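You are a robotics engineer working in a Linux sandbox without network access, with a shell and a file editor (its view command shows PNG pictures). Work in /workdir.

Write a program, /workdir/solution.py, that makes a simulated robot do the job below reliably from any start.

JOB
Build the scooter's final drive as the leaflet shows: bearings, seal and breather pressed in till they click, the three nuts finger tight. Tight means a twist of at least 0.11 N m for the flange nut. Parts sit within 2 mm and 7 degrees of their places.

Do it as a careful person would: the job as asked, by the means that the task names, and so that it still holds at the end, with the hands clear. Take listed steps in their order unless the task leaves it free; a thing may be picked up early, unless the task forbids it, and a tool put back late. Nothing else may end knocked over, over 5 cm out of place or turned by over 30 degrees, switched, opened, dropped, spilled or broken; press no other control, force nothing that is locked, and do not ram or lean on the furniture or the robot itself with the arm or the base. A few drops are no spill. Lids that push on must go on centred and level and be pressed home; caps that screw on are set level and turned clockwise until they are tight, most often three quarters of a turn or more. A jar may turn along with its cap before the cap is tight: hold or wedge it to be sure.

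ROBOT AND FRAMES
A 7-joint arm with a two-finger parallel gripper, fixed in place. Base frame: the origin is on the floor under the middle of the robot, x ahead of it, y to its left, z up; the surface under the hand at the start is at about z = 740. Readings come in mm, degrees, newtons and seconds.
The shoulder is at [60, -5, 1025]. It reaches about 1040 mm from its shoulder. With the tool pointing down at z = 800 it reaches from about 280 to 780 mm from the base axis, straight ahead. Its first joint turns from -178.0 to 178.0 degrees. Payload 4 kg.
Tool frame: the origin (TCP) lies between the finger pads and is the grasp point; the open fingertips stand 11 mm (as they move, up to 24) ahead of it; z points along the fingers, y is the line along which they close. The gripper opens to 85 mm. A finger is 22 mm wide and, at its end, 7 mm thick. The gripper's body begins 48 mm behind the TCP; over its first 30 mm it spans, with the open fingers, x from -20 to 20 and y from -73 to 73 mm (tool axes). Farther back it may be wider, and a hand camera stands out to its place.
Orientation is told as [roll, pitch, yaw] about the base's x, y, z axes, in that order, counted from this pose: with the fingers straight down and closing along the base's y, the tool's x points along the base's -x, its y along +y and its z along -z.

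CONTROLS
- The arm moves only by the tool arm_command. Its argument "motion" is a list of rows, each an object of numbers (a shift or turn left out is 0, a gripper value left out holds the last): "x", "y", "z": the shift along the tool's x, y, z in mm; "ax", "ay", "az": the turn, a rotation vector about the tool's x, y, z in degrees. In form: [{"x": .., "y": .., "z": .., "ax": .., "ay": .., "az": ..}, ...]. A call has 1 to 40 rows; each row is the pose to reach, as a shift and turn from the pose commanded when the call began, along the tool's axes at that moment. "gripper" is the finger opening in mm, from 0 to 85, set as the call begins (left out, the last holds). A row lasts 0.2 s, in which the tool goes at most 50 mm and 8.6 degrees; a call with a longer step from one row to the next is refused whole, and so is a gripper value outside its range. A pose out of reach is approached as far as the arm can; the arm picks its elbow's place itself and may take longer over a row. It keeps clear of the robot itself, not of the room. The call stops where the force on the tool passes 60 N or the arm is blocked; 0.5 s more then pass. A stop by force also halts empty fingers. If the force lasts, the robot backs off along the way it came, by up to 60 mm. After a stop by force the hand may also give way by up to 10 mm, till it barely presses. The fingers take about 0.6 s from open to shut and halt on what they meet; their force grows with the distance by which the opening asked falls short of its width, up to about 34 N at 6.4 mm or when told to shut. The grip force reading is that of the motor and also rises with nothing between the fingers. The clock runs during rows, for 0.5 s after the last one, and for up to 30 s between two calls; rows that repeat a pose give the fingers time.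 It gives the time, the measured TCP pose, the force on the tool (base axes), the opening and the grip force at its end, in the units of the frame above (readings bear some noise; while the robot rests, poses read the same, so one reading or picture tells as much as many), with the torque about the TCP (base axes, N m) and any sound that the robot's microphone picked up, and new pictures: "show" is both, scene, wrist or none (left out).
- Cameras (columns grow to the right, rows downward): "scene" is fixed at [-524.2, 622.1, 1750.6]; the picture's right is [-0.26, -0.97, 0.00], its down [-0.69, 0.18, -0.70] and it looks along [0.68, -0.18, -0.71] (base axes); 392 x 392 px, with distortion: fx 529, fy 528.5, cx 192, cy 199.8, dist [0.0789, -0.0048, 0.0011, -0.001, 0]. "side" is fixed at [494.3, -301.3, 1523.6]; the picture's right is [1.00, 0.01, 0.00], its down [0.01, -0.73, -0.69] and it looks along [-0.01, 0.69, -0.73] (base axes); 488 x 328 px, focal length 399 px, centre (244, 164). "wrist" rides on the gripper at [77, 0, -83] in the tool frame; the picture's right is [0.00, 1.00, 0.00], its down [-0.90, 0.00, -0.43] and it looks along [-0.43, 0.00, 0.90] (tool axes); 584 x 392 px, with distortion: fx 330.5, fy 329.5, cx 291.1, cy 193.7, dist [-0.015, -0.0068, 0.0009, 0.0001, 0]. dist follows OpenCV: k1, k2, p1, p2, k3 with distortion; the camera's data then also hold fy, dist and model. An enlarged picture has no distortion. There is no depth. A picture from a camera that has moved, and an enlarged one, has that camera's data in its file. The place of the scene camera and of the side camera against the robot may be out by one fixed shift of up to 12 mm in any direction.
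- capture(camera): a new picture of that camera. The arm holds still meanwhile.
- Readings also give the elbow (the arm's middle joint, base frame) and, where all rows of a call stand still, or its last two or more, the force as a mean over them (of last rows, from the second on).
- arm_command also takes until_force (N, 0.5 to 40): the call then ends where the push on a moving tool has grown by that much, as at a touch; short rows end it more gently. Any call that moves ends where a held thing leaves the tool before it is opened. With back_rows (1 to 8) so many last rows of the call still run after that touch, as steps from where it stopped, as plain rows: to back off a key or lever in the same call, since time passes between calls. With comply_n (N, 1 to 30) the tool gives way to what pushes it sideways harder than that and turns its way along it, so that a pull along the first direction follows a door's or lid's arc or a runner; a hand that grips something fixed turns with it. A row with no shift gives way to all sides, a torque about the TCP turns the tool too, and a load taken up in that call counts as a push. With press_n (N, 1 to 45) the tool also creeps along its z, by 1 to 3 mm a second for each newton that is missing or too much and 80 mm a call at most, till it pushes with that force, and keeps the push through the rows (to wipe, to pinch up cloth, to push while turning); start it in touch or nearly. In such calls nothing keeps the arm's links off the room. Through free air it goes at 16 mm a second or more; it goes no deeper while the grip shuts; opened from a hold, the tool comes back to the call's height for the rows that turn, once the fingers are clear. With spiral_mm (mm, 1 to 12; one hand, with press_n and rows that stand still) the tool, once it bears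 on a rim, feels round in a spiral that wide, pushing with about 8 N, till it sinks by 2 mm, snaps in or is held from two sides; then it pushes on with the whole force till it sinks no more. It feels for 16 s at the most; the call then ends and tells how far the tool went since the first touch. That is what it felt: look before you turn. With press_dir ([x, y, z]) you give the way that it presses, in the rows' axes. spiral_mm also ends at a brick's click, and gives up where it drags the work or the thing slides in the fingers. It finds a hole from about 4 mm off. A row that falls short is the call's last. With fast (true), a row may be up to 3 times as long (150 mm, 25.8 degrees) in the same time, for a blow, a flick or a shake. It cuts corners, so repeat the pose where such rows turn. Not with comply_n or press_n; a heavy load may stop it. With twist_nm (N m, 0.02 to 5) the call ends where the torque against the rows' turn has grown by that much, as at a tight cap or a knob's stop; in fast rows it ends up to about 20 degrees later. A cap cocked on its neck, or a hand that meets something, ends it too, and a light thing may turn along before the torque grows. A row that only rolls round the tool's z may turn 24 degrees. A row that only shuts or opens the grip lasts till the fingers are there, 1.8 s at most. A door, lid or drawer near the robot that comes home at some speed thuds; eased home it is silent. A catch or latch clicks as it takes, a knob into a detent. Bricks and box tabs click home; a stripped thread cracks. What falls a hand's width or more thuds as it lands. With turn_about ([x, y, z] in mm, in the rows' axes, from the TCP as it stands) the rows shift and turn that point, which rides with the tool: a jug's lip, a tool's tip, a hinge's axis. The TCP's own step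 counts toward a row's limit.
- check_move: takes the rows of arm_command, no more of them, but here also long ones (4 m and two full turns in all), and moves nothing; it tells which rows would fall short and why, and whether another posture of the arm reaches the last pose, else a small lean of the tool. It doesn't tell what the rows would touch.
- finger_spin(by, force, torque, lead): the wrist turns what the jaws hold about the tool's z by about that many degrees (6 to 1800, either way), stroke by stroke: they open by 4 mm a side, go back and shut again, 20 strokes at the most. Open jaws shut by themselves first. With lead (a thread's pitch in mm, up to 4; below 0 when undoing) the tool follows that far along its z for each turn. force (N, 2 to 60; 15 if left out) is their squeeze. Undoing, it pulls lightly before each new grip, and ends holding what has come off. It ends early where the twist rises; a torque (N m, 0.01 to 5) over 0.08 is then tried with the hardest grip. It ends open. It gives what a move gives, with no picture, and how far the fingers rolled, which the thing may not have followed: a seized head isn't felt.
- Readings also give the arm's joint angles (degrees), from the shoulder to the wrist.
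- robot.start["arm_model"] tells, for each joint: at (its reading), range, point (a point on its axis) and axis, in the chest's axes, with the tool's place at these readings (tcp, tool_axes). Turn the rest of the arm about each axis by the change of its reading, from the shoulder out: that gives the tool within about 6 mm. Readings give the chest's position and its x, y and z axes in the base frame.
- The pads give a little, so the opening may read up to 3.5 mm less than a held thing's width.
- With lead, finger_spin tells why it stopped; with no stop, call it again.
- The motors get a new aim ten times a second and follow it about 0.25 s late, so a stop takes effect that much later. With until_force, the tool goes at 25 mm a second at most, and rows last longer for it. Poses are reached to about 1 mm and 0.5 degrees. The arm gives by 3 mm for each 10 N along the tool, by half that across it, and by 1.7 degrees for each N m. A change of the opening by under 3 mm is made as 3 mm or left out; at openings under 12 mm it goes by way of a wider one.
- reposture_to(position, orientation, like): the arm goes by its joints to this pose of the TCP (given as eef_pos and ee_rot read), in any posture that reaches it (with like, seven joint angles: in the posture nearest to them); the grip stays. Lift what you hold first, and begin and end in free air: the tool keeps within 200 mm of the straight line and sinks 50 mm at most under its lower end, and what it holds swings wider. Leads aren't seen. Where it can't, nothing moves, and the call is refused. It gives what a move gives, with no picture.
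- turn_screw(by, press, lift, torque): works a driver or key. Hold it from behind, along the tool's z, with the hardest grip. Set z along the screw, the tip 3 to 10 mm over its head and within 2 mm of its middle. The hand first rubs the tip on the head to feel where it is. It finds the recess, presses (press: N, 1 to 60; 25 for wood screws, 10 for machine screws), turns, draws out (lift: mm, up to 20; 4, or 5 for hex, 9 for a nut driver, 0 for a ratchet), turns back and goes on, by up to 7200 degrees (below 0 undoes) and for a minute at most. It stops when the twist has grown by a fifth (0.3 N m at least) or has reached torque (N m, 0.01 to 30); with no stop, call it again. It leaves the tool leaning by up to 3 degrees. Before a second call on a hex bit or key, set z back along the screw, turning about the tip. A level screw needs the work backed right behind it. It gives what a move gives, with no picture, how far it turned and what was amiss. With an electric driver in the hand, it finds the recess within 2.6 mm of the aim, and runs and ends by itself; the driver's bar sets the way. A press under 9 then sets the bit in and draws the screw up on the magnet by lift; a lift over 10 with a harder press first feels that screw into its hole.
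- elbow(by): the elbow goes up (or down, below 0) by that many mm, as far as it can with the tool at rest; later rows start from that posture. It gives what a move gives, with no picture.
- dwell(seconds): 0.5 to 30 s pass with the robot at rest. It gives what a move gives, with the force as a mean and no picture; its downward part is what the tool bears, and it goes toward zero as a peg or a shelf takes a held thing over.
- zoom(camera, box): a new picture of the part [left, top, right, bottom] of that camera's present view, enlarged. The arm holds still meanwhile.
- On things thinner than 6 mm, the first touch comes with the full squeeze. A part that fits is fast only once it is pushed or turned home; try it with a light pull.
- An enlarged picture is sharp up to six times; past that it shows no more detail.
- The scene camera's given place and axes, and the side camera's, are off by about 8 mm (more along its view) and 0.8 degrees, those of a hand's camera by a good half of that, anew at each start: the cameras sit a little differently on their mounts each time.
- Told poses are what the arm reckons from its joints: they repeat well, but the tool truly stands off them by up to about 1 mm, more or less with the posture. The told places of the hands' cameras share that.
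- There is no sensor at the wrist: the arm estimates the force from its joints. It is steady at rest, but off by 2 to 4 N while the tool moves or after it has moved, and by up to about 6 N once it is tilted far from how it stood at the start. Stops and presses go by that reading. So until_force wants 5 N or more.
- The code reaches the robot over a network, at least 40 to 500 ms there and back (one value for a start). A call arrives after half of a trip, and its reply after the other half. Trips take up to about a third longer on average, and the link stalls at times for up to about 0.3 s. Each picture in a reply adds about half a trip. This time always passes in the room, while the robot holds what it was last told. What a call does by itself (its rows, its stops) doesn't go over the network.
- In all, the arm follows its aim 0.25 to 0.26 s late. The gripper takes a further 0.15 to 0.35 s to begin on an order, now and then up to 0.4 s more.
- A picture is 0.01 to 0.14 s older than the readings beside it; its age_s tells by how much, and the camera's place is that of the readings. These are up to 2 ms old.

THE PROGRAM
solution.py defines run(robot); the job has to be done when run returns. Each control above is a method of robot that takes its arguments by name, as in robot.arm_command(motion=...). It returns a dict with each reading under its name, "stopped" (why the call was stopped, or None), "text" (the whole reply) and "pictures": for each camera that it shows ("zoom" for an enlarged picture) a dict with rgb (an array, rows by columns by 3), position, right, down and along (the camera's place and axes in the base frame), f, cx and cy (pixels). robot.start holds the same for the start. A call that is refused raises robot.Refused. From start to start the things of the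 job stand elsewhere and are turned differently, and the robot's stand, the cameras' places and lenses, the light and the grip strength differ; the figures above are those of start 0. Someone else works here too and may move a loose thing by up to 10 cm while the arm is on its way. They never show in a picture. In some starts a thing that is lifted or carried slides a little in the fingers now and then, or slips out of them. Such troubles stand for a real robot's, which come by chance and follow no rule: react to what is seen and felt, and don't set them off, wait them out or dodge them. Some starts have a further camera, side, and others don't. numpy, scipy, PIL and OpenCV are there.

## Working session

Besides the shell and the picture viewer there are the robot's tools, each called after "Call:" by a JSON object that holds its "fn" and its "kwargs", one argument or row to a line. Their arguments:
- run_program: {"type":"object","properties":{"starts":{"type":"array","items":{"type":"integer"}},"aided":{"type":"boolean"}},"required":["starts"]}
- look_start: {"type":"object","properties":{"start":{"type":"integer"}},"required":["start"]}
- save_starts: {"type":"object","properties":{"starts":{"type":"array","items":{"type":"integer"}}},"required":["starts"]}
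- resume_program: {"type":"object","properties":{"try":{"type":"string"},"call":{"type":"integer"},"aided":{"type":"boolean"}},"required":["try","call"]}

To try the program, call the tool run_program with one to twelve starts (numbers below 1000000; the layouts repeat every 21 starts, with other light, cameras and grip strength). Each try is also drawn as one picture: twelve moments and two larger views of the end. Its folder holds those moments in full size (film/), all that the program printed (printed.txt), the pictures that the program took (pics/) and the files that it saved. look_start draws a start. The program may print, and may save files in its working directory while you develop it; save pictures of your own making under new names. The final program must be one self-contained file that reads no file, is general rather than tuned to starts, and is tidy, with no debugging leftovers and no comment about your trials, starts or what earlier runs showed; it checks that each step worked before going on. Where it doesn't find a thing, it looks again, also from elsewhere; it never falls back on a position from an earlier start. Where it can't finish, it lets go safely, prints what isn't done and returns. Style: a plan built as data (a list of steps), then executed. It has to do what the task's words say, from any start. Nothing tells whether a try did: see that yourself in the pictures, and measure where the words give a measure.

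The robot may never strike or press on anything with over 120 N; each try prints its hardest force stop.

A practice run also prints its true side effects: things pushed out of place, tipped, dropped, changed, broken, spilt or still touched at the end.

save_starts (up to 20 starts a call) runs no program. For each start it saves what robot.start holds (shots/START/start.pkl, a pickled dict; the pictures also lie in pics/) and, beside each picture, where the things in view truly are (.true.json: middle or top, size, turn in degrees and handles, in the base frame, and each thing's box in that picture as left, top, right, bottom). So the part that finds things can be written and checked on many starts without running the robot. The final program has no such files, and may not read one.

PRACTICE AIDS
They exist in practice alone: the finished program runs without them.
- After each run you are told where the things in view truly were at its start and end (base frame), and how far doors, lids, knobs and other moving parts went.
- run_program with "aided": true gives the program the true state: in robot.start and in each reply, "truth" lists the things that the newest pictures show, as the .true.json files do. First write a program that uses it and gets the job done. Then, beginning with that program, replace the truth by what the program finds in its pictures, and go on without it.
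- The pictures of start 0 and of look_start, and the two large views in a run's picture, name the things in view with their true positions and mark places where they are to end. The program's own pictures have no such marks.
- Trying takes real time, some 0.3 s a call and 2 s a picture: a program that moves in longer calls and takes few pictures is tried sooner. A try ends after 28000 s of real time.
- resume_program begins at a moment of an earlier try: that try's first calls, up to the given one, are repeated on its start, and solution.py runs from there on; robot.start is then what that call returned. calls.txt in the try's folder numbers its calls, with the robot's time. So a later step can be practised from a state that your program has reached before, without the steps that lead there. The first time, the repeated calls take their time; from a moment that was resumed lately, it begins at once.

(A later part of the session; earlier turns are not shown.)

```bash
cd /workdir; cat dev/job.py
```

```text
# ---------------------------------------------------------------- the job

TABLE_Z = 740.8
TABLE, MAT, RACK = 0.0, 4.2, 11.1
CLEAR = 110.0
PITCH = 1.25


@dataclass(frozen=True)
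class Grip:
    """How a kind of part is held: the width and spot gripped, and the fingertips' height over its foot."""
    width: float
    tips: float
    spots: tuple = tuple((0, 0, yaw) for yaw in range(0, 360, 15))
    aside: float = 0.0
    floors: tuple = (MAT, TABLE)
    squeeze: float = 85.0


GRIPS = {
    "cover": Grip(22, 45),
    "gasket": Grip(16, -5, spots=((10, -43.55, -4.6), (10, -43.55, 175.4)), floors=(RACK, MAT, TABLE), squeeze=1),
    "large gear": Grip(23, 11.5),
    "small gear": Grip(23, 11),
    "bearing": Grip(35, 2.2),
    "input shaft": Grip(14.7, 36.8),
    "nut": Grip(14, 3.5, spots=tuple((0, 0, yaw) for yaw in range(0, 360, 60))),
    "breather": Grip(15, 4),
    "collar": Grip(22, 2),
    "output shaft": Grip(14.7, 48),
    "countershaft": Grip(14.7, 29),
    "washer": Grip(28, -5.3, floors=(RACK, MAT, TABLE), squeeze=4),
    "seal": Grip(28, 1.2, squeeze=3.5),
    "dowel": Grip(8, 12, aside=3),
}


@dataclass(frozen=True)
class Step:
    """One part to fit. Its foot ends at place (case frame). The heights are counted from there: it starts
    to engage at entry, is let go at release, and stays at rest until it is pressed or screwed home.
    A gear's teeth go between those of its mate."""
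    name: str
    kind: str
    place: tuple
    entry: float
    release: float = 0.0
    rest: float = 0.0
    finish: str = None
    mate: str = None


PLAN = [
    Step("wide-end bearing", "bearing", (42, 0, 17), 7, release=5, rest=2, finish="press"),
    Step("middle bearing", "bearing", (-2, 0, 17), 7, release=5, rest=2, finish="press"),
    Step("narrow-end bearing", "bearing", (-42, 0, 17), 10, release=10, rest=2, finish="press"),
    Step("countershaft", "countershaft", (-2, 0, 17.3), 10.7),
    Step("output shaft", "output shaft", (42, 0, 17.5), 10.5),
    Step("large gear", "large gear", (42, 0, 30.5), 67.5, mate="countershaft"),
    Step("collar", "collar", (42, 0, 51), 47),
    Step("input shaft", "input shaft", (-42, 0, 17.5), 11.5),
    Step("small gear", "small gear", (-2, 0, 42), 26, mate="input shaft"),
    Step("washer", "washer", (-2, 0, 57.7), 10, release=2),
    Step("first dowel", "dowel", (*DOWEL_HOLES[0], 17.5), 10.5),
    Step("second dowel", "dowel", (*DOWEL_HOLES[1], 17.5), 10.5),
    Step("gasket", "gasket", (0, 0, 28), 58, release=30.5),
    Step("cover", "cover", (0, 0, 29.5), 68.5),
    Step("first nut", "nut", (*STUDS[0], 72), 14, rest=7, finish="screw"),
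    Step("second nut", "nut", (*STUDS[1], 72), 14, rest=7, finish="screw"),
    Step("third nut", "nut", (*STUDS[2], 72), 14, rest=7, finish="screw"),
    Step("seal", "seal", (42, 0, 71.5), 26.5, release=4, rest=2, finish="press"),
    Step("breather", "breather", (*NIPPLE, 72), 8, rest=2, finish="press"),
]


class Part:
    def __init__(self, kind, pose):
        self.kind, self.shape, self.pose = kind, SHAPES[kind], pose

    @property
    def point(self):
        return self.pose[:3, 3]

    @property
    def middle(self):
        return apply(self.pose, self.shape.height / 2 * UP)

    @property
    def size(self):
        return max(self.shape.radius, self.shape.height / 2)

    @property
    def solids(self):
        return self.shape.solids_at(self.pose)

    def seen_in(self, view):
        return (view.match(self.shape, self.pose)[0] > 0.62 * self.shape.usual
                and view.has_colour(self.shape, self.pose))


def solids_of(parts):
    return np.vstack([np.zeros((0, 6))] + [part.solids for part in parts])


def grasp_pose(grip, spot, lean):
    """The hand's pose in the part's frame: the pads' lowest corners are grip.tips above its foot."""
    along = grip.aside - min(6.0, lean / 3)
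    height = grip.tips + (11 + along) * np.sin(np.radians(lean))
    return hand_pose((*spot[:2], height), spot[2], lean) @ pose_of((-along, 0, -tip_reach(grip.width)))


def bearing_of_mats(picture):
    """The bearing of the blue mats in a fixed camera's picture, or None."""
    hsv = cv2.cvtColor(np.ascontiguousarray(picture["rgb"], np.uint8), cv2.COLOR_RGB2HSV)
    rows, columns = np.nonzero(cv2.inRange(hsv, (98, 85, 60), (120, 255, 255)))
    rays = (np.outer(columns - picture["cx"], picture["right"]) + np.outer(rows - picture["cy"], picture["down"])
            + picture["f"] * np.array(picture["along"]))
    eye = np.array(picture["position"])
    spots = (eye + rays * (TABLE_Z - eye[2]) / rays[:, 2:] - SHOULDER)[:, :2]
    spots = spots[abs(norm(spots, axis=1) - 575) < 225]
    if len(spots) < 500:
        return None
    return float(np.percentile(np.degrees(np.arctan2(spots[:, 1], spots[:, 0])), [5, 95]).mean())


class Job:
    def __init__(self, robot):
        self.robot, self.arm = robot, Arm(robot)
        self.case = self.leaflet = self.held = None
        self.under = 24.0
        self.loose, self.built, self.bumps = [], {}, []

    # ---- what is known of the scene

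    @property
    def floor(self):
        return TABLE_Z if self.case is None else self.case[2, 3]

    def assembly(self):
        return [Part("case", self.case)] + [Part(p.kind, self.case @ p.pose) for p in self.built.values()]

    def obstacles(self, near):
        parts = self.assembly() + self.loose + ([] if self.leaflet is None else [Part("leaflet", self.leaflet)])
        points = np.vstack([apply(part.pose, part.shape.skin) for part in parts] + self.bumps)
        return points[norm(points[:, :2] - near[:2], axis=1) < 130]

    def look(self, points, margin):
        view = self.arm.look_at(points, margin)
        view.solids = solids_of(self.assembly()[1:])
        return view

    # ---- getting about

    def aloft(self, pose, under=24.0):
        """The pose at the height where a thing that hangs so far under the TCP clears all parts."""
        return shifted(pose, (self.floor + CLEAR + under - pose[2, 3]) * UP)

    def travel(self, goal, under=24.0, **options):
        """Up, across at the nearer of the two ranges, and down."""
        here, there = polar(self.arm.pose), polar(goal)
        height = self.floor + CLEAR + under
        way = []
        if abs(here[0] - there[0]) > 0.5 or norm(np.delete(here - there, 2)) > 8:
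            if here[2] < height - 2:
                here[2] = height
                way.append(from_polar(*here))
            if abs(here[1] - there[1]) > 40 and abs(here[0] - there[0]) > 5:
                near, far = (there, here) if there[1] < here[1] else (here, there)
                way.append(from_polar(far[0], near[1], max(near[2], height), *near[3:]))
            if there[2] < height - 2:
                there[2] = height
                way.append(from_polar(*there))
        self.arm.move(*way, goal, **options)

    def station(self, bearing, distance=587.0):
        """A high pose from which the camera looks straight down."""
        return from_polar(bearing, distance, self.floor + 371, 0, 25.5)

    # ---- finding things

    def find_case(self):
        arm, shape = self.arm, SHAPES["case"]
        guesses = (bearing_of_mats(picture) for name, picture in self.robot.start["pictures"].items()
                   if name != "wrist")
        first = next((guess for guess in guesses if guess is not None), bearing_of(arm.pose[:3, 3]))
        arm.call("reposture_to", position=from_polar(first, 480, 1100)[:3, 3].tolist(),
                 orientation=[0, 25.5, float(wrap(first - 180))], like=[first, 0, 0, 95, 0, 60, 0])
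        for turn in (0, 25, -25, 50, -50, 75, -75):
            arm.move(self.station(first + turn))
            found = detect([arm.picture((87, 60, 497, 335))], shape, [TABLE_Z], 1, ())
            if found and abs(range_of(found[0][:3, 3]) - 560) < 200:
                self.case = found[0]
                return
        raise Trouble("the gear case is nowhere to be seen")

    def calibrate(self):
        arm, centre = self.arm, self.case[:3, 3] + 33 * UP
        bearing, distance = bearing_of(centre), range_of(centre)
        stations = [from_polar(bearing, distance - 33, self.floor + 190, 0, 25.5)]
        for twist, turn, nearer in ((-120, 0, -20), (-40, 3.5, 0), (40, -3.5, 0), (120, 0, 20)):
            stations.append(from_polar(bearing + turn, distance - nearer, self.floor + 160, twist))
        views = []
        for station in stations:
            arm.move(station)
            views.append(arm.look_at(centre, 85))
        arm.correction, self.case = calibrate(views, self.case)
        if min(view.match(SHAPES["case"], self.case)[0] for view in views) < 0.6:
            raise Trouble("the views of the gear case don't agree")

    def find_leaflet(self):
        bearing, shape = bearing_of(self.case[:3, 3]), SHAPES["leaflet"]
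        self.travel(self.station(bearing))
        view = self.arm.picture((0, 0, *FRAME))
        pose = scan(view, shape, pose_of(self.case[:3, 3] + 150 * heading(bearing), bearing), 110, 28)
        pose = fit([view], shape, pose, (9, 9, 0, 0, 0, 5), reaches=(6, 3, 2))
        self.leaflet = pose if view.match(shape, pose)[0] > 0.6 else None

    def take_stock(self, views):
        """Look in the pictures for each part that the plan still needs and that isn't known."""
        for kind, grip in GRIPS.items():
            needed = sum(step.kind == kind and step.name not in self.built for step in PLAN)
            missing = needed - sum(part.kind == kind for part in self.loose)
            if missing > 0:
                taken = solids_of(self.assembly() + self.loose)
                for view in views:
                    view.solids = taken[taken[:, 5] > self.floor + 20]
                floors = [self.floor + level for level in grip.floors]
                self.loose += [Part(kind, pose) for pose in detect(views, SHAPES[kind], floors, missing, taken)]

    def survey(self, turns=(22, 44, 0, -22, -44)):
        views = []
        for turn in turns:
            self.travel(self.station(bearing_of(self.case[:3, 3]) + turn), gripper=85.0)
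            views += [self.arm.picture((116, top, 468, top + 236)) for top in (0, 156)]
        self.take_stock(views)

    def search_near(self, point):
        views = []
        for side in (-1, 1):
            distance = min(range_of(point) - 25, 640)
            self.travel(from_polar(bearing_of(point) + side * np.degrees(35 / distance), distance,
                                   self.floor + 230, 0, 25.5), gripper=85.0)
            views.append(self.arm.look_at(point, 140))
        self.take_stock(views)

    def locate(self, part, view, reach):
        """Bring a loose part's pose up to date from a close picture; a part that has gone is sought."""
        view.solids = solids_of(other for other in self.assembly() + self.loose if other is not part)
        turn = 3 if part.shape.period == 360 or reach < 5 else 180
        part.pose = fit([view], part.shape, scan(view, part.shape, part.pose, reach, turn), (3, 3, 0, 0, 0, 10))
        if not part.seen_in(view):
            self.loose.remove(part)
            self.search_near(part.point)
            raise Trouble(f"the {part.kind} is no longer where it was")

    def settle_floor(self, part, views):
        """Tell from two pictures what the part stands on."""
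        sight = views[-1].eye - apply(part.pose, part.shape.height * UP)
        choices = [fit(views, part.shape, shifted(part.pose, sight / sight[2] * (self.floor + level - part.point[2])),
                       (2, 2, 0, 0, 0, 3)) for level in GRIPS[part.kind].floors]
        pose = max(choices, key=lambda choice: sum(view.match(part.shape, choice, blur=0.15)[0] for view in views))
        part.pose = fit(views[-1:], part.shape, pose, (1, 1, 0, 0, 0, 3))

    # ---- planning

    def goal_yaws(self, step, part_yaw):
        """The turns of the part, in the case's frame, that suit this step."""
        period = SHAPES[step.kind].period
        if period == 360:
            return [0.0]
        if step.mate is None:
            return np.arange(0, 360, 15.0) + part_yaw
        mate = self.built[step.mate]
        toward = 0 if mate.point[0] > step.place[0] else 180
        phase = 0.5 - (yaw_of(mate.pose) - toward - 180) / mate.shape.period
        return toward + (phase + np.arange(round(360 / period))) * period

    def plan_placing(self, step, in_hand, under):
        """How good the best turn for the part in its place is for the hand, and that turn."""
        width, points = GRIPS[step.kind].width, self.obstacles(apply(self.case, step.place))
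        best = (-np.inf, None)
        for yaw in self.goal_yaws(step, yaw_of(in_hand)):
            hand = self.case @ pose_of(step.place, yaw) @ inv(in_hand)
            if reachable(self.aloft(hand, under)):
                room = min(clearance(shifted(hand, (step.release + rise) * UP), width + spare, points)
                           for rise, spare in ((4, 0), (4, 6), (20, 6)))
                best = max(best, (min(room, 5) - abs(polar(hand)[3]) / 150, yaw), key=lambda entry: entry[0])
        return best

    def plan_grasp(self, step, part):
        """The hand's pose in the part's frame, and how far the part then hangs under the TCP."""
        grip, points = GRIPS[part.kind], self.obstacles(part.point)
        options = []
        for spot in grip.spots:
            for lean in range(0, 46, 3):
                grasp = grasp_pose(grip, spot, lean)
                hand, under = part.pose @ grasp, max(24, grasp[2, 3])
                if reachable(hand) and reachable(self.aloft(hand, under)):
                    room = min(clearance(shifted(hand, rise * UP), grip.width + 9, points) for rise in (3, 30, 80))
                    options.append((min(room, 4) - lean / 12 - abs(polar(hand)[3]) / 150, grasp, under))
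                    if room > 3.5:
                        break
        if not options:
            raise Trouble(f"the {part.kind} is out of reach")
        options.sort(key=lambda option: -option[0])
        if part.shape.period == 360:
            options = options[:30]
            options.sort(key=lambda option: -option[0] - self.plan_placing(step, inv(option[1]), option[2])[0])
        return options[0][1:]

    # ---- handling parts

    def choose(self, step):
        """The part to take next: one that lies on the case, else the farthest."""
        for look_again in (None, self.survey):
            if look_again:
                look_again()
            parts = [part for part in self.loose if part.kind == step.kind]
            if parts:
                return max(parts, key=lambda part: (self.on_case(part), range_of(part.point)))
        raise Trouble(f"no {step.kind} is to be seen")

    def on_case(self, part):
        return bool((abs(apply(inv(self.case), part.point)[:2]) < (100, 65)).all())

    def hover_over(self, part):
        distance = range_of(part.point)
        for lean in range(0, 50, 5):
            pose = from_polar(bearing_of(part.point) - np.degrees(45 / distance), distance - 45 - lean,
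                              self.floor + CLEAR + 24, 0, lean)
            if reachable(pose):
                break
        self.travel(pose, gripper=70.0)

    def pick(self, step):
        arm, grip, part = self.arm, GRIPS[step.kind], self.choose(step)
        self.hover_over(part)
        first = arm.look_at(part.middle, part.size + 20)
        self.locate(part, first, 12)
        grasp, self.under = self.plan_grasp(step, part)
        rise = min(part.shape.height - grip.tips + 14, 40)
        self.travel(shifted(part.pose @ grasp, rise * UP), gripper=grip.width + 9.0)
        second = arm.look_at(part.middle, part.size + 8)
        self.locate(part, second, 4)
        if not self.on_case(part):
            self.settle_floor(part, [first, second])
        goal = part.pose @ grasp
        arm.move(shifted(goal, (rise - 6) * UP), goal, until_force=7)
        if arm.measured[2, 3] > goal[2, 3] + 2:
            self.bumps += [apply(arm.measured, (0, side * (arm.opening / 2 + 4), 24)) for side in (-1, 1)]
            raise Trouble(f"the fingers met something on their way down to the {part.kind}")
        self.locate(part, arm.look_at(part.middle, part.size + 6), 2)
        in_hand = inv(arm.pose) @ part.pose
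        in_hand[1, 3] -= (in_hand @ grasp)[1, 3]
        arm.fingers(max(0, grip.width - grip.squeeze))
        if not arm.grips(grip.width):
            arm.fingers(grip.width + 9)
            raise Trouble(f"the fingers missed the {part.kind}")
        self.loose.remove(part)
        self.held, arm.holding = Part(part.kind, in_hand), grip.width
        arm.lift(14, stride=5)

    def check_hold(self, view, doubt):
        """See how the held part sits; if it seems to have slid, seek it all over the plane of the pads."""
        shape, pose = self.held.shape, view.hand @ self.held.pose
        axes = pose_of(yaw=hand_angles(view.hand)[0])[:3, :3]
        best = fit([view], shape, scan(view, shape, pose, 2, 3), (2, 1, 0.15, 0.1, 0.5, 3), axes)
        doubt = doubt or abs((best - pose)[:3, 3] @ axes[:, 0]) > 0.7
        if doubt or view.match(shape, best)[0] < 0.85 * shape.usual:
            pads = view.hand @ pose_of(18 * UP)
            swung = [pads @ pose_of(pitch=angle) @ inv(pads) @ pose for angle in range(-16, 17, 4)]
            swung = [scan(view, shape, start, 10, 0, axes.T[::2], 0.7) for start in swung]
            swung = [fit([view], shape, start, (6, 1, 6, 0.1, 3, 3), axes) for start in swung]
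            other = max(swung, key=lambda choice: view.match(shape, choice)[0])
            if view.match(shape, other)[0] > view.match(shape, best)[0] + (-0.03 if doubt else 0.05):
                best = other
        self.held.pose = inv(view.hand) @ best

    def check_case(self, view):
        """Bring the case's pose up to date; tell whether the picture shows it there."""
        target = self.built.get("cover", Part("case", np.eye(4)))
        pose = self.case @ target.pose
        pose = fit([view], target.shape, scan(view, target.shape, pose, 2), (2, 2, 0, 0, 0, 1))
        if view.match(target.shape, pose)[0] < 0.4:
            return False
        self.case = pose @ inv(target.pose)
        return True

    def aim(self, step, doubt=False):
        """Look at the case and the held part together."""
        part = Part(step.kind, self.arm.pose @ self.held.pose)
        view = self.look([part.middle, apply(self.case, step.place)], max(45, part.size))
        solids, view.solids = view.solids, view.solids[:0]
        self.check_hold(view, doubt)
        view.solids = np.vstack([solids, part.shape.solids_at(view.hand @ self.held.pose)])
        if not self.check_case(view):
            print("CASE NOT SEEN")

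    def hand_at(self, step, yaw, height):
        """The hand's pose that has the held part so high over its place."""
        return self.case @ pose_of(step.place + height * UP, yaw) @ inv(self.held.pose)

    def lower(self, step, yaw, start):
        """Go down to the release height or to a touch; tell how high over its place the part then is."""
        self.arm.move(self.hand_at(step, yaw, start), self.hand_at(step, yaw, step.release or -3), until_force=10)
        return (inv(self.case) @ self.arm.measured @ self.held.pose)[2, 3] - step.place[2]

    def place(self, step):
        """Bring the held part to its place and let it go there; tell its turn and height."""
        arm, enough = self.arm, max(step.release, step.rest) + 2.5
        for attempt in range(3):
            yaw = self.plan_placing(step, self.held.pose, self.under)[1]
            if attempt == 0:
                self.travel(self.aloft(self.hand_at(step, yaw, 0), self.under), self.under)
                self.aim(step)
            else:
                arm.lift(step.entry + 5 - height, stride=10)
            arm.move(self.hand_at(step, yaw, step.entry + 5), stride=20)
            self.aim(step, doubt=attempt > 0)
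            height = self.lower(step, yaw, step.entry + 2)
            print(step.name, "height", round(height, 1))
            if step.mate and enough < height < step.entry - 5:
                for turn in np.array([1, -2, 3]) * self.held.shape.period / 4:
                    yaw += turn
                    height = self.lower(step, yaw, height + 1.5)
                    print("  turned", round(height, 1))
                    if height < enough:
                        break
            if height < max(enough, step.entry - 5):
                break
        else:
            raise Trouble(f"the {step.kind} doesn't go in")
        arm.move(self.hand_at(step, yaw, height + 0.3))
        self.held = None
        arm.fingers(GRIPS[step.kind].width + 6)
        arm.lift(min(SHAPES[step.kind].height - GRIPS[step.kind].tips + 14, 40), stride=10)
        return Part(step.kind, self.case @ pose_of(step.place + height * UP, yaw))

    def gauge(self, step, part):
        """Look at a part in its place; tell how far it stands above its final height."""
        shape = part.shape
        view = self.look(part.point + shape.height * UP, max(40, shape.radius + 12))
        solids, view.solids = view.solids, np.vstack([view.solids, part.solids])
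        self.check_case(view)
        view.solids = solids
        home = self.case @ pose_of(step.place, yaw_of(inv(self.case) @ part.pose))
        shifts = np.outer(np.arange(-2, part.point[2] - home[2, 3] + 4, 0.4), UP)
        turns = np.arange(12) * shape.period / 12 if 0 < shape.period < 360 else [0]
        scores = np.array([view.match(shape, home @ pose_of(yaw=turn), shifts) for turn in turns])
        turn, shift = np.unravel_index(scores.argmax(), scores.shape)
        pose = fit([view], shape, shifted(home @ pose_of(yaw=turns[turn]), shifts[shift]), (0.03, 0.03, 5, 0.5, 0.5, 5))
        height = pose[2, 3] - home[2, 3]
        print("  sits", round(height, 1), "tilt", round(tilt_of(pose), 1), "match", np.round(view.match(shape, pose), 2))
        part.pose = home @ pose_of(height * UP, yaw_of(pose) - yaw_of(home))
        if view.match(shape, pose)[0] < 0.5 * shape.usual:
            print("NOT SEEN IN PLACE")
        return height

    def press(self, step, part):
        """Push the part down with the fingertips till it clicks."""
        arm, opening = self.arm, 0.0 if step.kind == "breather" else 18.0
        for force in (30, 40, 45):
            if not arm.clicked:
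                top = hand_pose(part.point + (part.shape.height + 24) * UP, hand_angles(arm.pose)[0])
                arm.move(shifted(top, 10 * UP), gripper=opening)
                arm.move(shifted(top, -6 * UP), until_force=8)
                arm.press(force)
                arm.lift(14, gripper=50.0)
            print("clicked", arm.clicked)
            if self.gauge(step, part) < 1.2:
                return
            arm.clicked = False
        raise Trouble(f"the {step.kind} doesn't click home")

    def take_hold_of_nut(self, nut):
        arm, grip = self.arm, GRIPS["nut"]
        holds = [nut.pose @ grasp_pose(grip, spot, 0) for spot in grip.spots]
        hold = max(holds, key=lambda pose: wrap(polar(pose)[3] + 180 - MOST_TWIST))
        arm.move(shifted(hold, 20 * UP), gripper=23.0)
        arm.move(shifted(hold, 14 * UP), hold, until_force=7)

    def screw(self, step, nut):
        """Run the nut down in long strokes, then tighten it by feel."""
        arm = self.arm
        for _ in range(3):
            left = (nut.point[2] - apply(self.case, step.place)[2] - 0.8) / PITCH * 360
            if left < 250:
                break
            self.take_hold_of_nut(nut)
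            while True:
                turn = min(left, polar(arm.pose)[3] + MOST_TWIST)
                arm.roll(turn, PITCH * turn / 360, gripper=11.0)
                left -= turn
                if left < 60:
                    break
                arm.roll(-300, gripper=23.0)
            arm.fingers(23)
            arm.lift(22)
            self.gauge(step, nut)
        self.take_hold_of_nut(nut)
        for _ in range(8):
            stopped = arm.call("finger_spin", by=300, force=15, torque=0.2, lead=PITCH)
            print(stopped, {k: v for k, v in arm.reply.items() if k not in ("pictures", "truth", "text")})
            if stopped or arm.reply["fingers rolled"] < 290:
                break
        arm.lift(22)
        self.gauge(step, nut)

    def recover(self):
        """Get clear after a mishap, and look for a part that has fallen."""
        self.travel(self.aloft(self.arm.pose, self.under), self.under)
        if self.held and not self.arm.holding:
            point, self.held = self.arm.pose[:3, 3] * (1, 1, 0) + self.floor * UP, None
            self.search_near(point)

    def fit_in(self, step):
        for _ in range(4):
            try:
                if self.held is None:
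                    self.pick(step)
                self.arm.clicked = False
                part = self.place(step)
                if self.gauge(step, part) > step.rest + 1.8:
                    print("SITS HIGH")
                return part
            except Trouble as trouble:
                print(f"{step.name}: TROUBLE {trouble}")
                self.recover()
        raise Trouble("every try failed")

    def do(self, step):
        part = self.fit_in(step)
        if step.finish:
            getattr(self, step.finish)(step, part)
        self.built[step.name] = Part(step.kind, pose_of(step.place, yaw_of(inv(self.case) @ part.pose)))
```

```bash
cd /workdir; cat dev/t14.py; cat dev/t16.py; cat dev/show.py dev/ev.py dev/z1.py; ls runs; ls runs/017* | head -30; nproc; free -g
```

```text
"""offline test of the hold check"""
from t13 import *
import pickle as pk, os
def hold(view,shape,pose,free):
    axes=view.hand[:3,:3]
    start=scan(view,shape,pose,6,3,axes.T[1:],0.4) if 0 else None
    shifts=np.array([(0,y,z) for y in np.arange(-1.2,1.3,.4) for z in np.arange(-6,6.1,.4)])
    sc=view.match(shape,pose,shifts@axes.T,0.25,300)*(1-0.01*abs(shifts[:,2]))
    start=shifted(pose,axes@shifts[sc.argmax()])
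    return fit([view],shape,start,(free,1,3,0.1,0.3,3),axes)
if __name__=='__main__':
  S={}
  for d in sorted(glob.glob('runs/017_start*'))+['runs/015_start1']:
    if not os.path.exists(d+'/log.pkl'): continue
    D,E=episodes(d)
    for k,pre,ins in E:
        sh=SHAPES[k];p0=[e for e in D['log'] if e['views']==[pre['i']] and e['kind']==k][-1]['pose'];h0=inv(pre['H'])@p0
        if k!='gasket': h0[1,3]-=apply(h0,(0,0,GRIPS[k].tips+3))[1]
        res=[]
        for r in ins[:2]:
            p=D['pics'][r['i']];v=View(dict(p,rgb=cv2.imdecode(p['rgb'],1)),p['opening'],p['correction'])
            a=hold(v,sh,v.hand@h0,0.2);b=hold(v,sh,v.hand@h0,3);m=lambda P:apply(inv(v.hand)@P,(0,0,0))-h0[:3,3]
            res.append([*m(a),v.match(sh,a)[0],*m(b)[::2],v.match(sh,b)[0]])
            tr=(r['c']-pre['c'])[::2] if r['c'] is not None and pre['c'] is not None else None
            if abs(m(a)[2])>1.2 or abs(m(a)[0])>.5 or v.match(sh,a)[0]<.7*sh.usual: print(d[-9:],k,r['i'],np.round(res[-1],2),'true',None if tr is None else tr.round(1))
            else: S.setdefault(k,[]).append(res[-1])
  for k,x in S.items(): print('%-13s'%k,len(x),np.mean(x,0).round(2),np.std(x,0).round(2),'minq %.2f'%np.min(x,0)[3])
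from z1 import *
ims=[];R=[]
for s in (21,24,26,27,29,30,31,32):
    D=load(f'runs/017_start{s}');last={}
    for e in D['log']:
        if e['kind']=='cover': last[e['views'][-1]]=e
    nuts={e['views'][0]:e for e in D['log'] if e['kind']=='nut' and 845<e['pose'][2,3]<858 and abs(D['pics'][e['views'][0]]['opening']-14)<1}
    for i in nuts:
        if i not in last: continue
        v=view(D,i);C=last[i]['pose'];st=min(STUDS,key=lambda c:norm(apply(C,(*c,0))[:2]-nuts[i]['pose'][:2,3]));P=C@pose_of((*st,42.5));sh=SHAPES['stud']
        v.solids=SHAPES['nut'].solids_at(nuts[i]['pose'])
        f=fit([v],sh,scan(v,sh,P,1.5),(1,1,0,0,0,0));pts,N,G=v.edge_gaps(sh,f,.5);L=apply(inv(f),pts);rad=unit(L*(1,1,0))@f[:3,:3].T;out=(rad*N).sum(1)
        print(s,i,(inv(P)@f)[:2,3].round(2),'share %.2f q %.2f'%(v.share(sh,f),v.match(sh,f)[0]),[round(float(np.median((G*np.sign(out))[m])),2) for m in (L[:,2]>13.9,abs(L[:,2]-12.8)<.05,L[:,2]<12.7)])
        if len(ims)<6 and i%2: ims.append(crop(D,i,apply(P,(0,0,10)),12,200,items=[v.outline(sh,f)[0]]))
mont(ims,6,'pics/t.png')
"""show.py run_dir 'pic indices' cols [width] [crop]: pictures with the last fits drawn"""
from tools import *
from lib import *
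def load(d):
    D=pickle.load(open(d+'/log.pkl','rb'))
    for p in D['pics']: p['rgb']=cv2.imdecode(p['rgb'],1)
    return D
def view(D,i):
    p=D['pics'][i];return View(p,p['opening'],p['correction'])
if __name__=='__main__':
    D=load(sys.argv[1]);n=len(D['pics']);idx=[i%n for i in eval(sys.argv[2]) if i<n];ims=[]
    for i in idx:
        v=view(D,i);last={}
        for e in D['log']:
            if i==e['views'][-1]: last[e['kind']]=e
        im=v.image.astype(np.uint8).copy()
        for k,e in last.items():
            v.solids=e['solids']
            for u,w in v.project(v.outline(SHAPES[k],e['pose'])[0]): cv2.circle(im,(int(round(u*16)),int(round(w*16))),12,(255,0,255) if k!='case' else (0,255,0),-1,cv2.LINE_AA,4)
        ims.append(im)
    mont(ims,int(sys.argv[3]),'pics/t.png',int(sys.argv[4]) if len(sys.argv)>4 else None,idx)
"""ev.py run_dir pattern before after : trace lines round events"""
import sys,re
L=open(sys.argv[1]+'/trace.txt').read().split('\n');b,a=int(sys.argv[3]),int(sys.argv[4]);last=-1
def short(l):
    l=re.sub(r"^(\d+) \d+s ",r"\1 ",l);l=l.replace("'until_force'","uf").replace("'gripper'","g").replace("; the commanded pose is now the measured one","").replace("stopped in row","STOP")
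    l=re.sub(r" t [\d.]+ "," ",l);l=re.sub(r"(\d+\.\d)\d+",r"\1",l);return re.sub(r" +"," ",l)[:200]
for i,l in enumerate(L):
    if re.search(sys.argv[2],l):
        if max(i-b,last+1)>last+1: print('...')
        for k in range(max(i-b,last+1),min(i+a+1,len(L))):
            last=k
            if 'zoom pic' in L[k]: continue
            same=lambda j:0<=j<len(L) and L[j].startswith('   fit') and L[j].split(']')[0]==L[k].split(']')[0]
            if same(k-1) and (same(k+1) or same(k-2)): continue
            print(short(L[k]))
from show import *
def crop(d,i,pt,half,size=600,items=None):
    D=d if isinstance(d,dict) else load(d);v=view(D,i);last={}
    for e in D['log']:
        if i==e['views'][-1]: last[e['kind']]=e
    c=v.project(np.array(pt,float));h=half*v.scale(np.array(pt,float));k=size/2/h
    M=np.array([[k,0,size/2-c[0]*k],[0,k,size/2-c[1]*k]]);im=cv2.warpAffine(v.image.astype(np.uint8),M,(size,size),flags=cv2.INTER_CUBIC)
    for kind,e in last.items():
        v.solids=e['solids']
        for u,w in v.project(v.outline(SHAPES[kind],e['pose'])[0])@M[:,:2].T+M[:,2]: cv2.circle(im,(int(u*16),int(w*16)),22,(255,0,255),-1,cv2.LINE_AA,4)
    for P in items or []:
        for u,w in v.project(P)@M[:,:2].T+M[:,2]: cv2.circle(im,(int(u*16),int(w*16)),22,(0,255,0),-1,cv2.LINE_AA,4)
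    return im
if __name__=='__main__':
    ims=[]
    for r,i,st in (('015',3,0),('015',4,0),('013',19,0),('015',10,1),('015',11,1),('015',18,2)):
        D=load(f'runs/{r}_start1');P=[e for e in D['log'] if e['views']==[i] and e['kind']=='cover'][-1]['pose']
        ims.append(crop(D,i,apply(P,(*STUDS[st],56)),28,items=[apply(P,ring(3,56.5,STUDS[st])[:,:3])]))
    mont(ims,3,'pics/t.png')
003_start0
004_start0
005_start0
006_start0
007_start1
007_start15
007_start9
008_start12
008_start14
008_start17
008_start18
008_start19
008_start2
008_start3
008_start4
008_start5
008_start6
008_start7
008_start8
009_start0
010_start1
010_start3
010_start7
010_start9
011_start1
011_start3
011_start7
011_start9
012_start1
013_start1
014_start1
014_start2
014_start3
014_start5
014_start7
014_start9
015_start1
016_start1
017_start21
017_start22
017_start23
017_start24
017_start25
017_start26
017_start27
017_start28
017_start29
017_start30
017_start31
017_start32
runs/017_start21:
calls.txt
film
film.png
log.pkl
pics
printed.txt
solution.py
trace.txt

runs/017_start22:
pics
printed.txt
solution.py
trace.txt

runs/017_start23:
pics
printed.txt
solution.py
trace.txt

runs/017_start24:
calls.txt
film
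film.png
log.pkl
pics
printed.txt
solution.py
2
               total        used        free      shared  buff/cache   available
Mem:               3           0           3           0           0           3
Swap:              0           0           0
```

View /workdir/runs/017_start24/film.png

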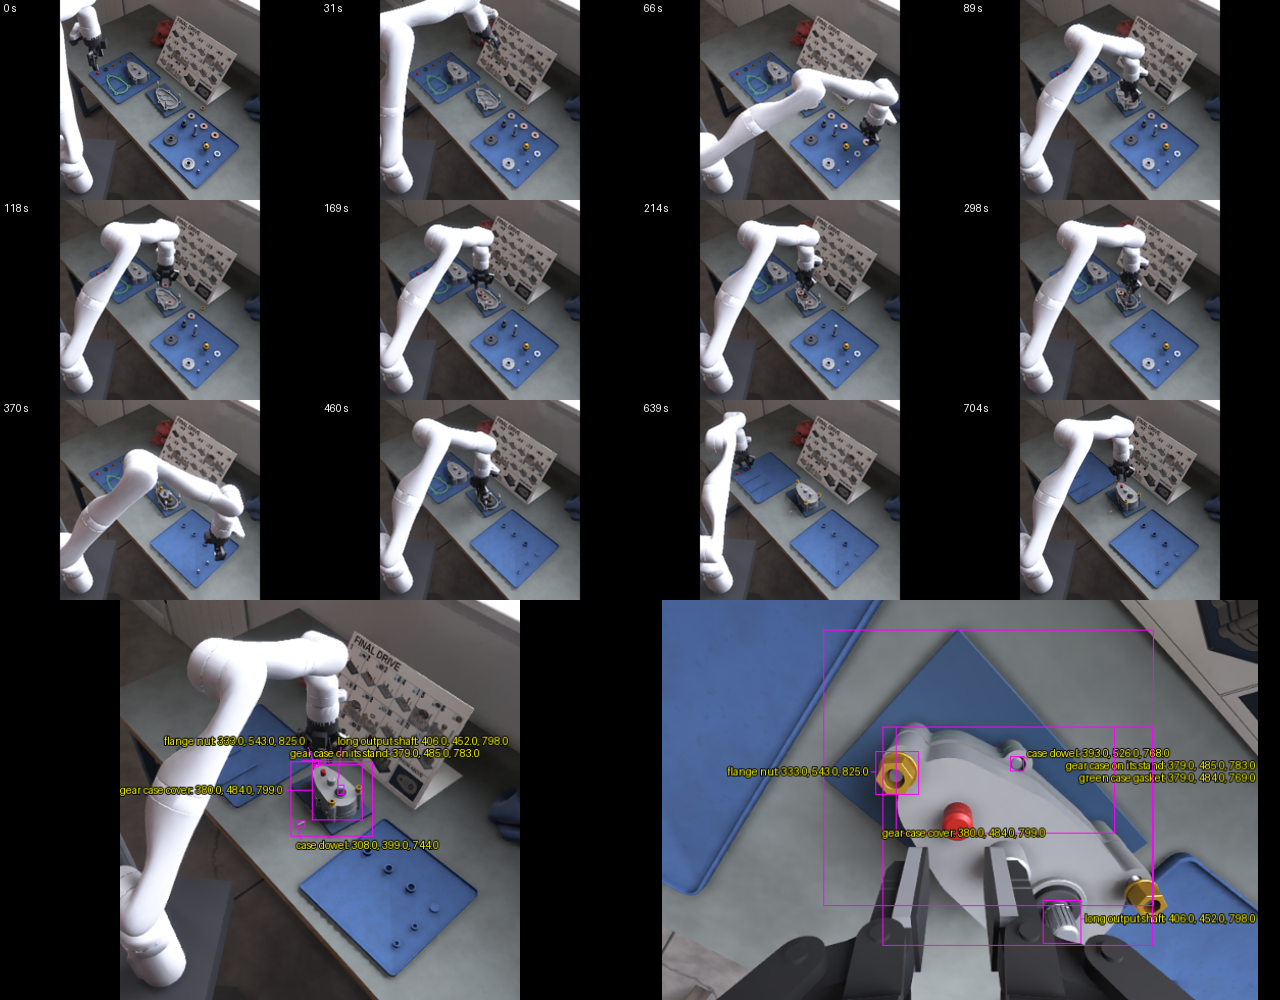

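```bash
cd /workdir; for s in 21 24 25 26 27 28 29 30 31 32; do echo "== $s"; cat runs/017_start$s/printed.txt | cut -c1-150 | head -30; done; sed -n 1,75p runs/017_start24/trace.txt | cut -c1-210
```

```text
== 21
NOT SEEN IN PLACE
cover: TROUBLE the cover is no longer where it was
== 24
wide-end bearing: TROUBLE the bearing is no longer where it was
SITS HIGH
NOT SEEN IN PLACE
cover: TROUBLE the cover is no longer where it was
CASE NOT SEEN
NOT SEEN IN PLACE
SITS HIGH
== 25
END -1 Trouble("the views of the gear case don't agree")
== 26
first nut: TROUBLE the nut doesn't go in
first nut: TROUBLE the nut doesn't go in
first nut: TROUBLE the nut doesn't go in
NOT SEEN IN PLACE
second nut: TROUBLE the nut doesn't go in
second nut: TROUBLE the nut doesn't go in
second nut: TROUBLE the nut doesn't go in
second nut: TROUBLE the nut doesn't go in
END 15 Trouble('every try failed')
== 27
cover: TROUBLE the cover is no longer where it was
== 28
narrow-end bearing: TROUBLE the part slipped out of the fingers
small gear: TROUBLE the part slipped out of the fingers
NOT SEEN IN PLACE
SITS HIGH
CASE NOT SEEN
CASE NOT SEEN
CASE NOT SEEN
CASE NOT SEEN
first nut: TROUBLE the nut doesn't go in
CASE NOT SEEN
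CASE NOT SEEN
CASE NOT SEEN
CASE NOT SEEN
first nut: TROUBLE the nut doesn't go in
CASE NOT SEEN
CASE NOT SEEN
CASE NOT SEEN
CASE NOT SEEN
first nut: TROUBLE the nut doesn't go in
CASE NOT SEEN
CASE NOT SEEN
CASE NOT SEEN
CASE NOT SEEN
first nut: TROUBLE the nut doesn't go in
END 14 Trouble('every try failed')
== 29
narrow-end bearing: TROUBLE the fingers met something on their way down to the bearing
NOT SEEN IN PLACE
SITS HIGH
cover: TROUBLE the cover is no longer where it was
== 30
small gear: TROUBLE the part slipped out of the fingers
third nut: TROUBLE the nut is no longer where it was
breather: TROUBLE the breather doesn't go in
== 31
narrow-end bearing: TROUBLE the fingers met something on their way down to the bearing
narrow-end bearing: TROUBLE the part slipped out of the fingers
large gear: TROUBLE the part slipped out of the fingers
cover: TROUBLE the cover is no longer where it was
seal: TROUBLE the part slipped out of the fingers
seal: TROUBLE no seal is to be seen
seal: TROUBLE no seal is to be seen
seal: TROUBLE no seal is to be seen
END 17 Trouble('every try failed')
== 32
wide-end bearing: TROUBLE the bearing is no longer where it was
wide-end bearing: TROUBLE the part slipped out of the fingers
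large gear: TROUBLE the part slipped out of the fingers
NOT SEEN IN PLACE
1 14s rep 0 {'position': [368.65, 367.61, 1100.0], 'orientation': [0.0, 25.5, -130.02], 'like': [49.98, 0.0, 0.0, 95.0, 0.0, 60.0, 0.0]} t 5.5 [368.4, 367.1, 1099.5] [0.0, 25.4, -129.8] F [0.8, 1.4, 0.5] w 85.3
2 20s arm 4 {} t 6.9 [438.3, 450.5, 1111.5] [0.0, 25.3, -130.2] F [0.1, -1.7, 0.4] w 85.3 0.0 
3 zoom pic 0
4 33s arm 6 {} t 10.2 [356.8, 453.0, 930.9] [0.1, 25.5, -123.1] F [0.8, 0.6, 0.4] w 85.3 0.0 
5 zoom pic 1
6 42s arm 17 {} t 14.4 [386.4, 497.7, 900.1] [-0.2, 0.2, 116.7] F [0.5, 0.1, 1.5] w 85.3 0.0 
7 zoom pic 2
8 52s arm 12 {} t 17.7 [345.0, 500.2, 901.0] [0.2, -0.2, -159.6] F [3.5, 0.2, 0.0] w 85.3 0.1 
9 zoom pic 3
10 60s arm 11 {} t 20.8 [404.1, 460.9, 900.2] [0.1, 0.2, -86.9] F [1.1, 0.5, 2.1] w 85.3 0.0 
11 zoom pic 4
12 69s arm 12 {} t 24.1 [363.3, 465.1, 900.6] [0.0, 0.0, -3.2] F [2.0, 0.8, 0.8] w 85.3 0.0 
13 zoom pic 5
14 91s arm 17 {} t 31.4 [383.9, 492.0, 1112.6] [0.2, 25.1, -123.0] F [-0.7, 0.4, -0.1] w 85.3 0.0 
15 zoom pic 6
16 103s arm 7 {'gripper': 85.0} t 34.3 [174.7, 575.5, 1112.6] [0.1, 25.4, -101.5] F [3.1, -0.5, 1.0] w 85.3 0.0 
17 zoom pic 7
18 zoom pic 8
19 113s arm 7 {'gripper': 85.0} t 37.0 [-48.0, 575.6, 1113.3] [0.0, 25.4, -79.2] F [1.3, 1.8, 1.1] w 85.3 0.1 
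20 zoom pic 9
21 zoom pic 10
22 126s arm 13 {'gripper': 85.0} t 40.9 [383.3, 491.4, 1111.7] [-0.2, 25.6, -123.1] F [1.6, -0.6, 0.6] w 85.3 0.0 
23 zoom pic 11
24 zoom pic 12
25 137s arm 7 {'gripper': 85.0} t 43.4 [542.6, 332.8, 1113.2] [0.2, 25.3, -145.4] F [0.1, 1.7, 0.8] w 85.3 0.0 
26 zoom pic 13
27 zoom pic 14
28 147s arm 7 {'gripper': 85.0} t 46.0 [631.9, 128.3, 1112.5] [-0.1, 25.2, -167.7] F [1.2, 1.4, 1.5] w 85.3 0.1 
29 zoom pic 15
30 zoom pic 16
   found [('cover', [195.0, 664.0, 742.0]), ('gasket', [95.0, 577.0, 753.0]), ('large gear', [422.0, 238.0, 746.0]), ('small gear', [507.0, 119.0, 746.0]), ('bearing', [518.0, 383.0, 746.0]), ('bearing', [579.0
stock 19 True [ 1.03 -1.65 -0.06] [378.69 484.97 741.76]
=== step 0 wide-end bearing from call 30
31 1619s arm 8 {'gripper': 70.0} t 48.6 [608.3, 220.1, 874.7] [0.3, 0.1, -157.9] F [0.5, -0.9, 0.7] w 70.0 0.2 
32 zoom pic 17
   fit bearing [17] [631.   278.36 745.96] d [-0.03 -0.1  -0.  ] yaw 2.4 tilt 0.0 q 0.97
33 1630s arm 6 {'gripper': 44.0} t 52.0 [632.0, 278.5, 793.8] [0.1, -0.2, -147.7] F [2.1, 0.3, 2.4] w 44.4 0.0 
34 zoom pic 18
   fit bearing [18] [630.52 278.86 745.96] d [ 0.02 -0.   -0.  ] yaw 3.0 tilt 0.0 q 0.03
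35 1637s arm 8 {'gripper': 85.0} t 54.9 [622.8, 236.4, 972.3] [0.0, 25.5, -157.2] F [1.2, 1.3, 0.7] w 85.3 0.0 
36 zoom pic 19
37 1645s arm 3 {'gripper': 85.0} t 58.0 [592.3, 299.1, 971.3] [0.1, 25.6, -150.9] F [1.5, -0.5, 1.5] w 85.3 0.0 
38 zoom pic 20
   found [('bearing', [683.0, 245.0, 746.0])]
# wide-end bearing: TROUBLE the bearing is no longer where it was
39 1653s arm 4 {} t 60.4 [592.2, 298.5, 876.5] [0.0, 25.6, -150.9] F [-0.1, 0.6, 1.3] w 85.3 0.1 
40 1658s arm 5 {'gripper': 70.0} t 63.0 [654.6, 188.5, 876.4] [0.2, 0.1, -162.5] F [1.0, 0.1, 0.9] w 70.4 0.0 
41 zoom pic 21
   fit bearing [21] [682.86 244.29 745.96] d [ 0.02  0.11 -0.  ] yaw 3.5 tilt 0.0 q 0.95
42 1664s arm 6 {'gripper': 44.0} t 65.6 [683.6, 244.5, 793.6] [0.1, -0.1, -161.6] F [0.6, -0.5, 0.3] w 44.4 0.0 
43 zoom pic 22
   fit bearing [22] [682.96 244.18 745.96] d [ 0.1  -0.11 -0.  ] yaw 5.3 tilt 0.0 q 0.97
   fit bearing [21, 22] [682.92 244.23 745.96] d [-0.04  0.05 -0.  ] yaw 5.7 tilt 0.0 q 0.97
   fit bearing [21, 22] [679.93 243.15 741.76] d [-0.41 -0.18  0.  ] yaw 5.3 tilt 0.0 q 0.74
   fit bearing [22] [682.97 244.19 745.96] d [ 0.05 -0.04 -0.  ] yaw 5.9 tilt 0.0 q 0.97
44 1675s arm 3 {'until_force': 7} t 69.4 [683.5, 244.0, 770.5] [0.1, -0.1, -159.2] F [2.9, 0.2, 4.9] w 44.4 0.0 
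45 zoom pic 23
   fit bearing [23] [682.95 244.21 745.96] d [-0.02  0.02  0.  ] yaw 7.3 tilt 0.0 q 0.95
46 1686s arm 3 {'gripper': 0.0} t 71.8 [683.6, 244.2, 771.0] [0.1, -0.1, -158.8] F [2.9, 0.6, 4.8] w 34.9 32.7 
47 1694s arm 4 {} t 74.2 [683.5, 243.8, 785.0] [0.1, -0.1, -158.8] F [0.7, -0.3, -0.5] w 34.9 32.7 
48 1703s arm 15 {} t 78.2 [404.1, 451.3, 877.3] [0.0, -0.1, -129.7] F [2.0, -0.5, 2.0] w 34.9 32.7 
49 zoom pic 24
   fit bearing [24] [404.17 451.68 852.38] d [ 0.04 -0.14 -0.02] yaw 37.5 tilt 0.2 q 0.84
   fit case [24] [378.79 484.85 741.76] d [ 0.1  -0.12 -0.  ] yaw -51.6 tilt 0.0 q 0.85
50 1718s arm 6 {} t 81.7 [404.9, 451.2, 796.2] [0.0, -0.2, -129.7] F [2.4, 0.2, 2.0] w 34.9 32.5 
51 zoom pic 25
   fit bearing [25] [404.7  451.63 771.37] d [-0.06 -0.04 -0.01] yaw 37.2 tilt 0.2 q 0.87
   fit case [25] [378.52 484.74 741.76] d [-0.27 -0.11 -0.  ] yaw -51.6 tilt 0.0 q 0.77
52 1726s arm 3 {'until_force': 10} t 83.7 [405.2, 451.6, 788.2] [0.0, -0.2, -130.2] F [1.8, 1.0, 2.0] w 34.9 32.7 
# wide-end bearing height 4.5
53 1731s arm 2 {} t 85.8 [405.3, 451.7, 788.4] [0.0, -0.2, -130.2] F [1.8, 1.0, 1.7] w 34.9 32.8 
54 1735s arm 3 {'gripper': 41.0} t 87.4 [405.3, 451.7, 788.4] [0.0, -0.2, -130.2] F [1.9, 1.0, 2.6] w 40.7 0.1 
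55 1738s arm 4 {} t 89.0 [405.2, 451.8, 811.0] [0.0, -0.2, -130.2] F [1.0, -0.5, -0.1] w 40.7 0.0 
56 zoom pic 26
   fit case [26] [378.75 484.81 741.76] d [-0.27  0.07 -0.  ] yaw -51.6 tilt 0.0 q 0.77
```

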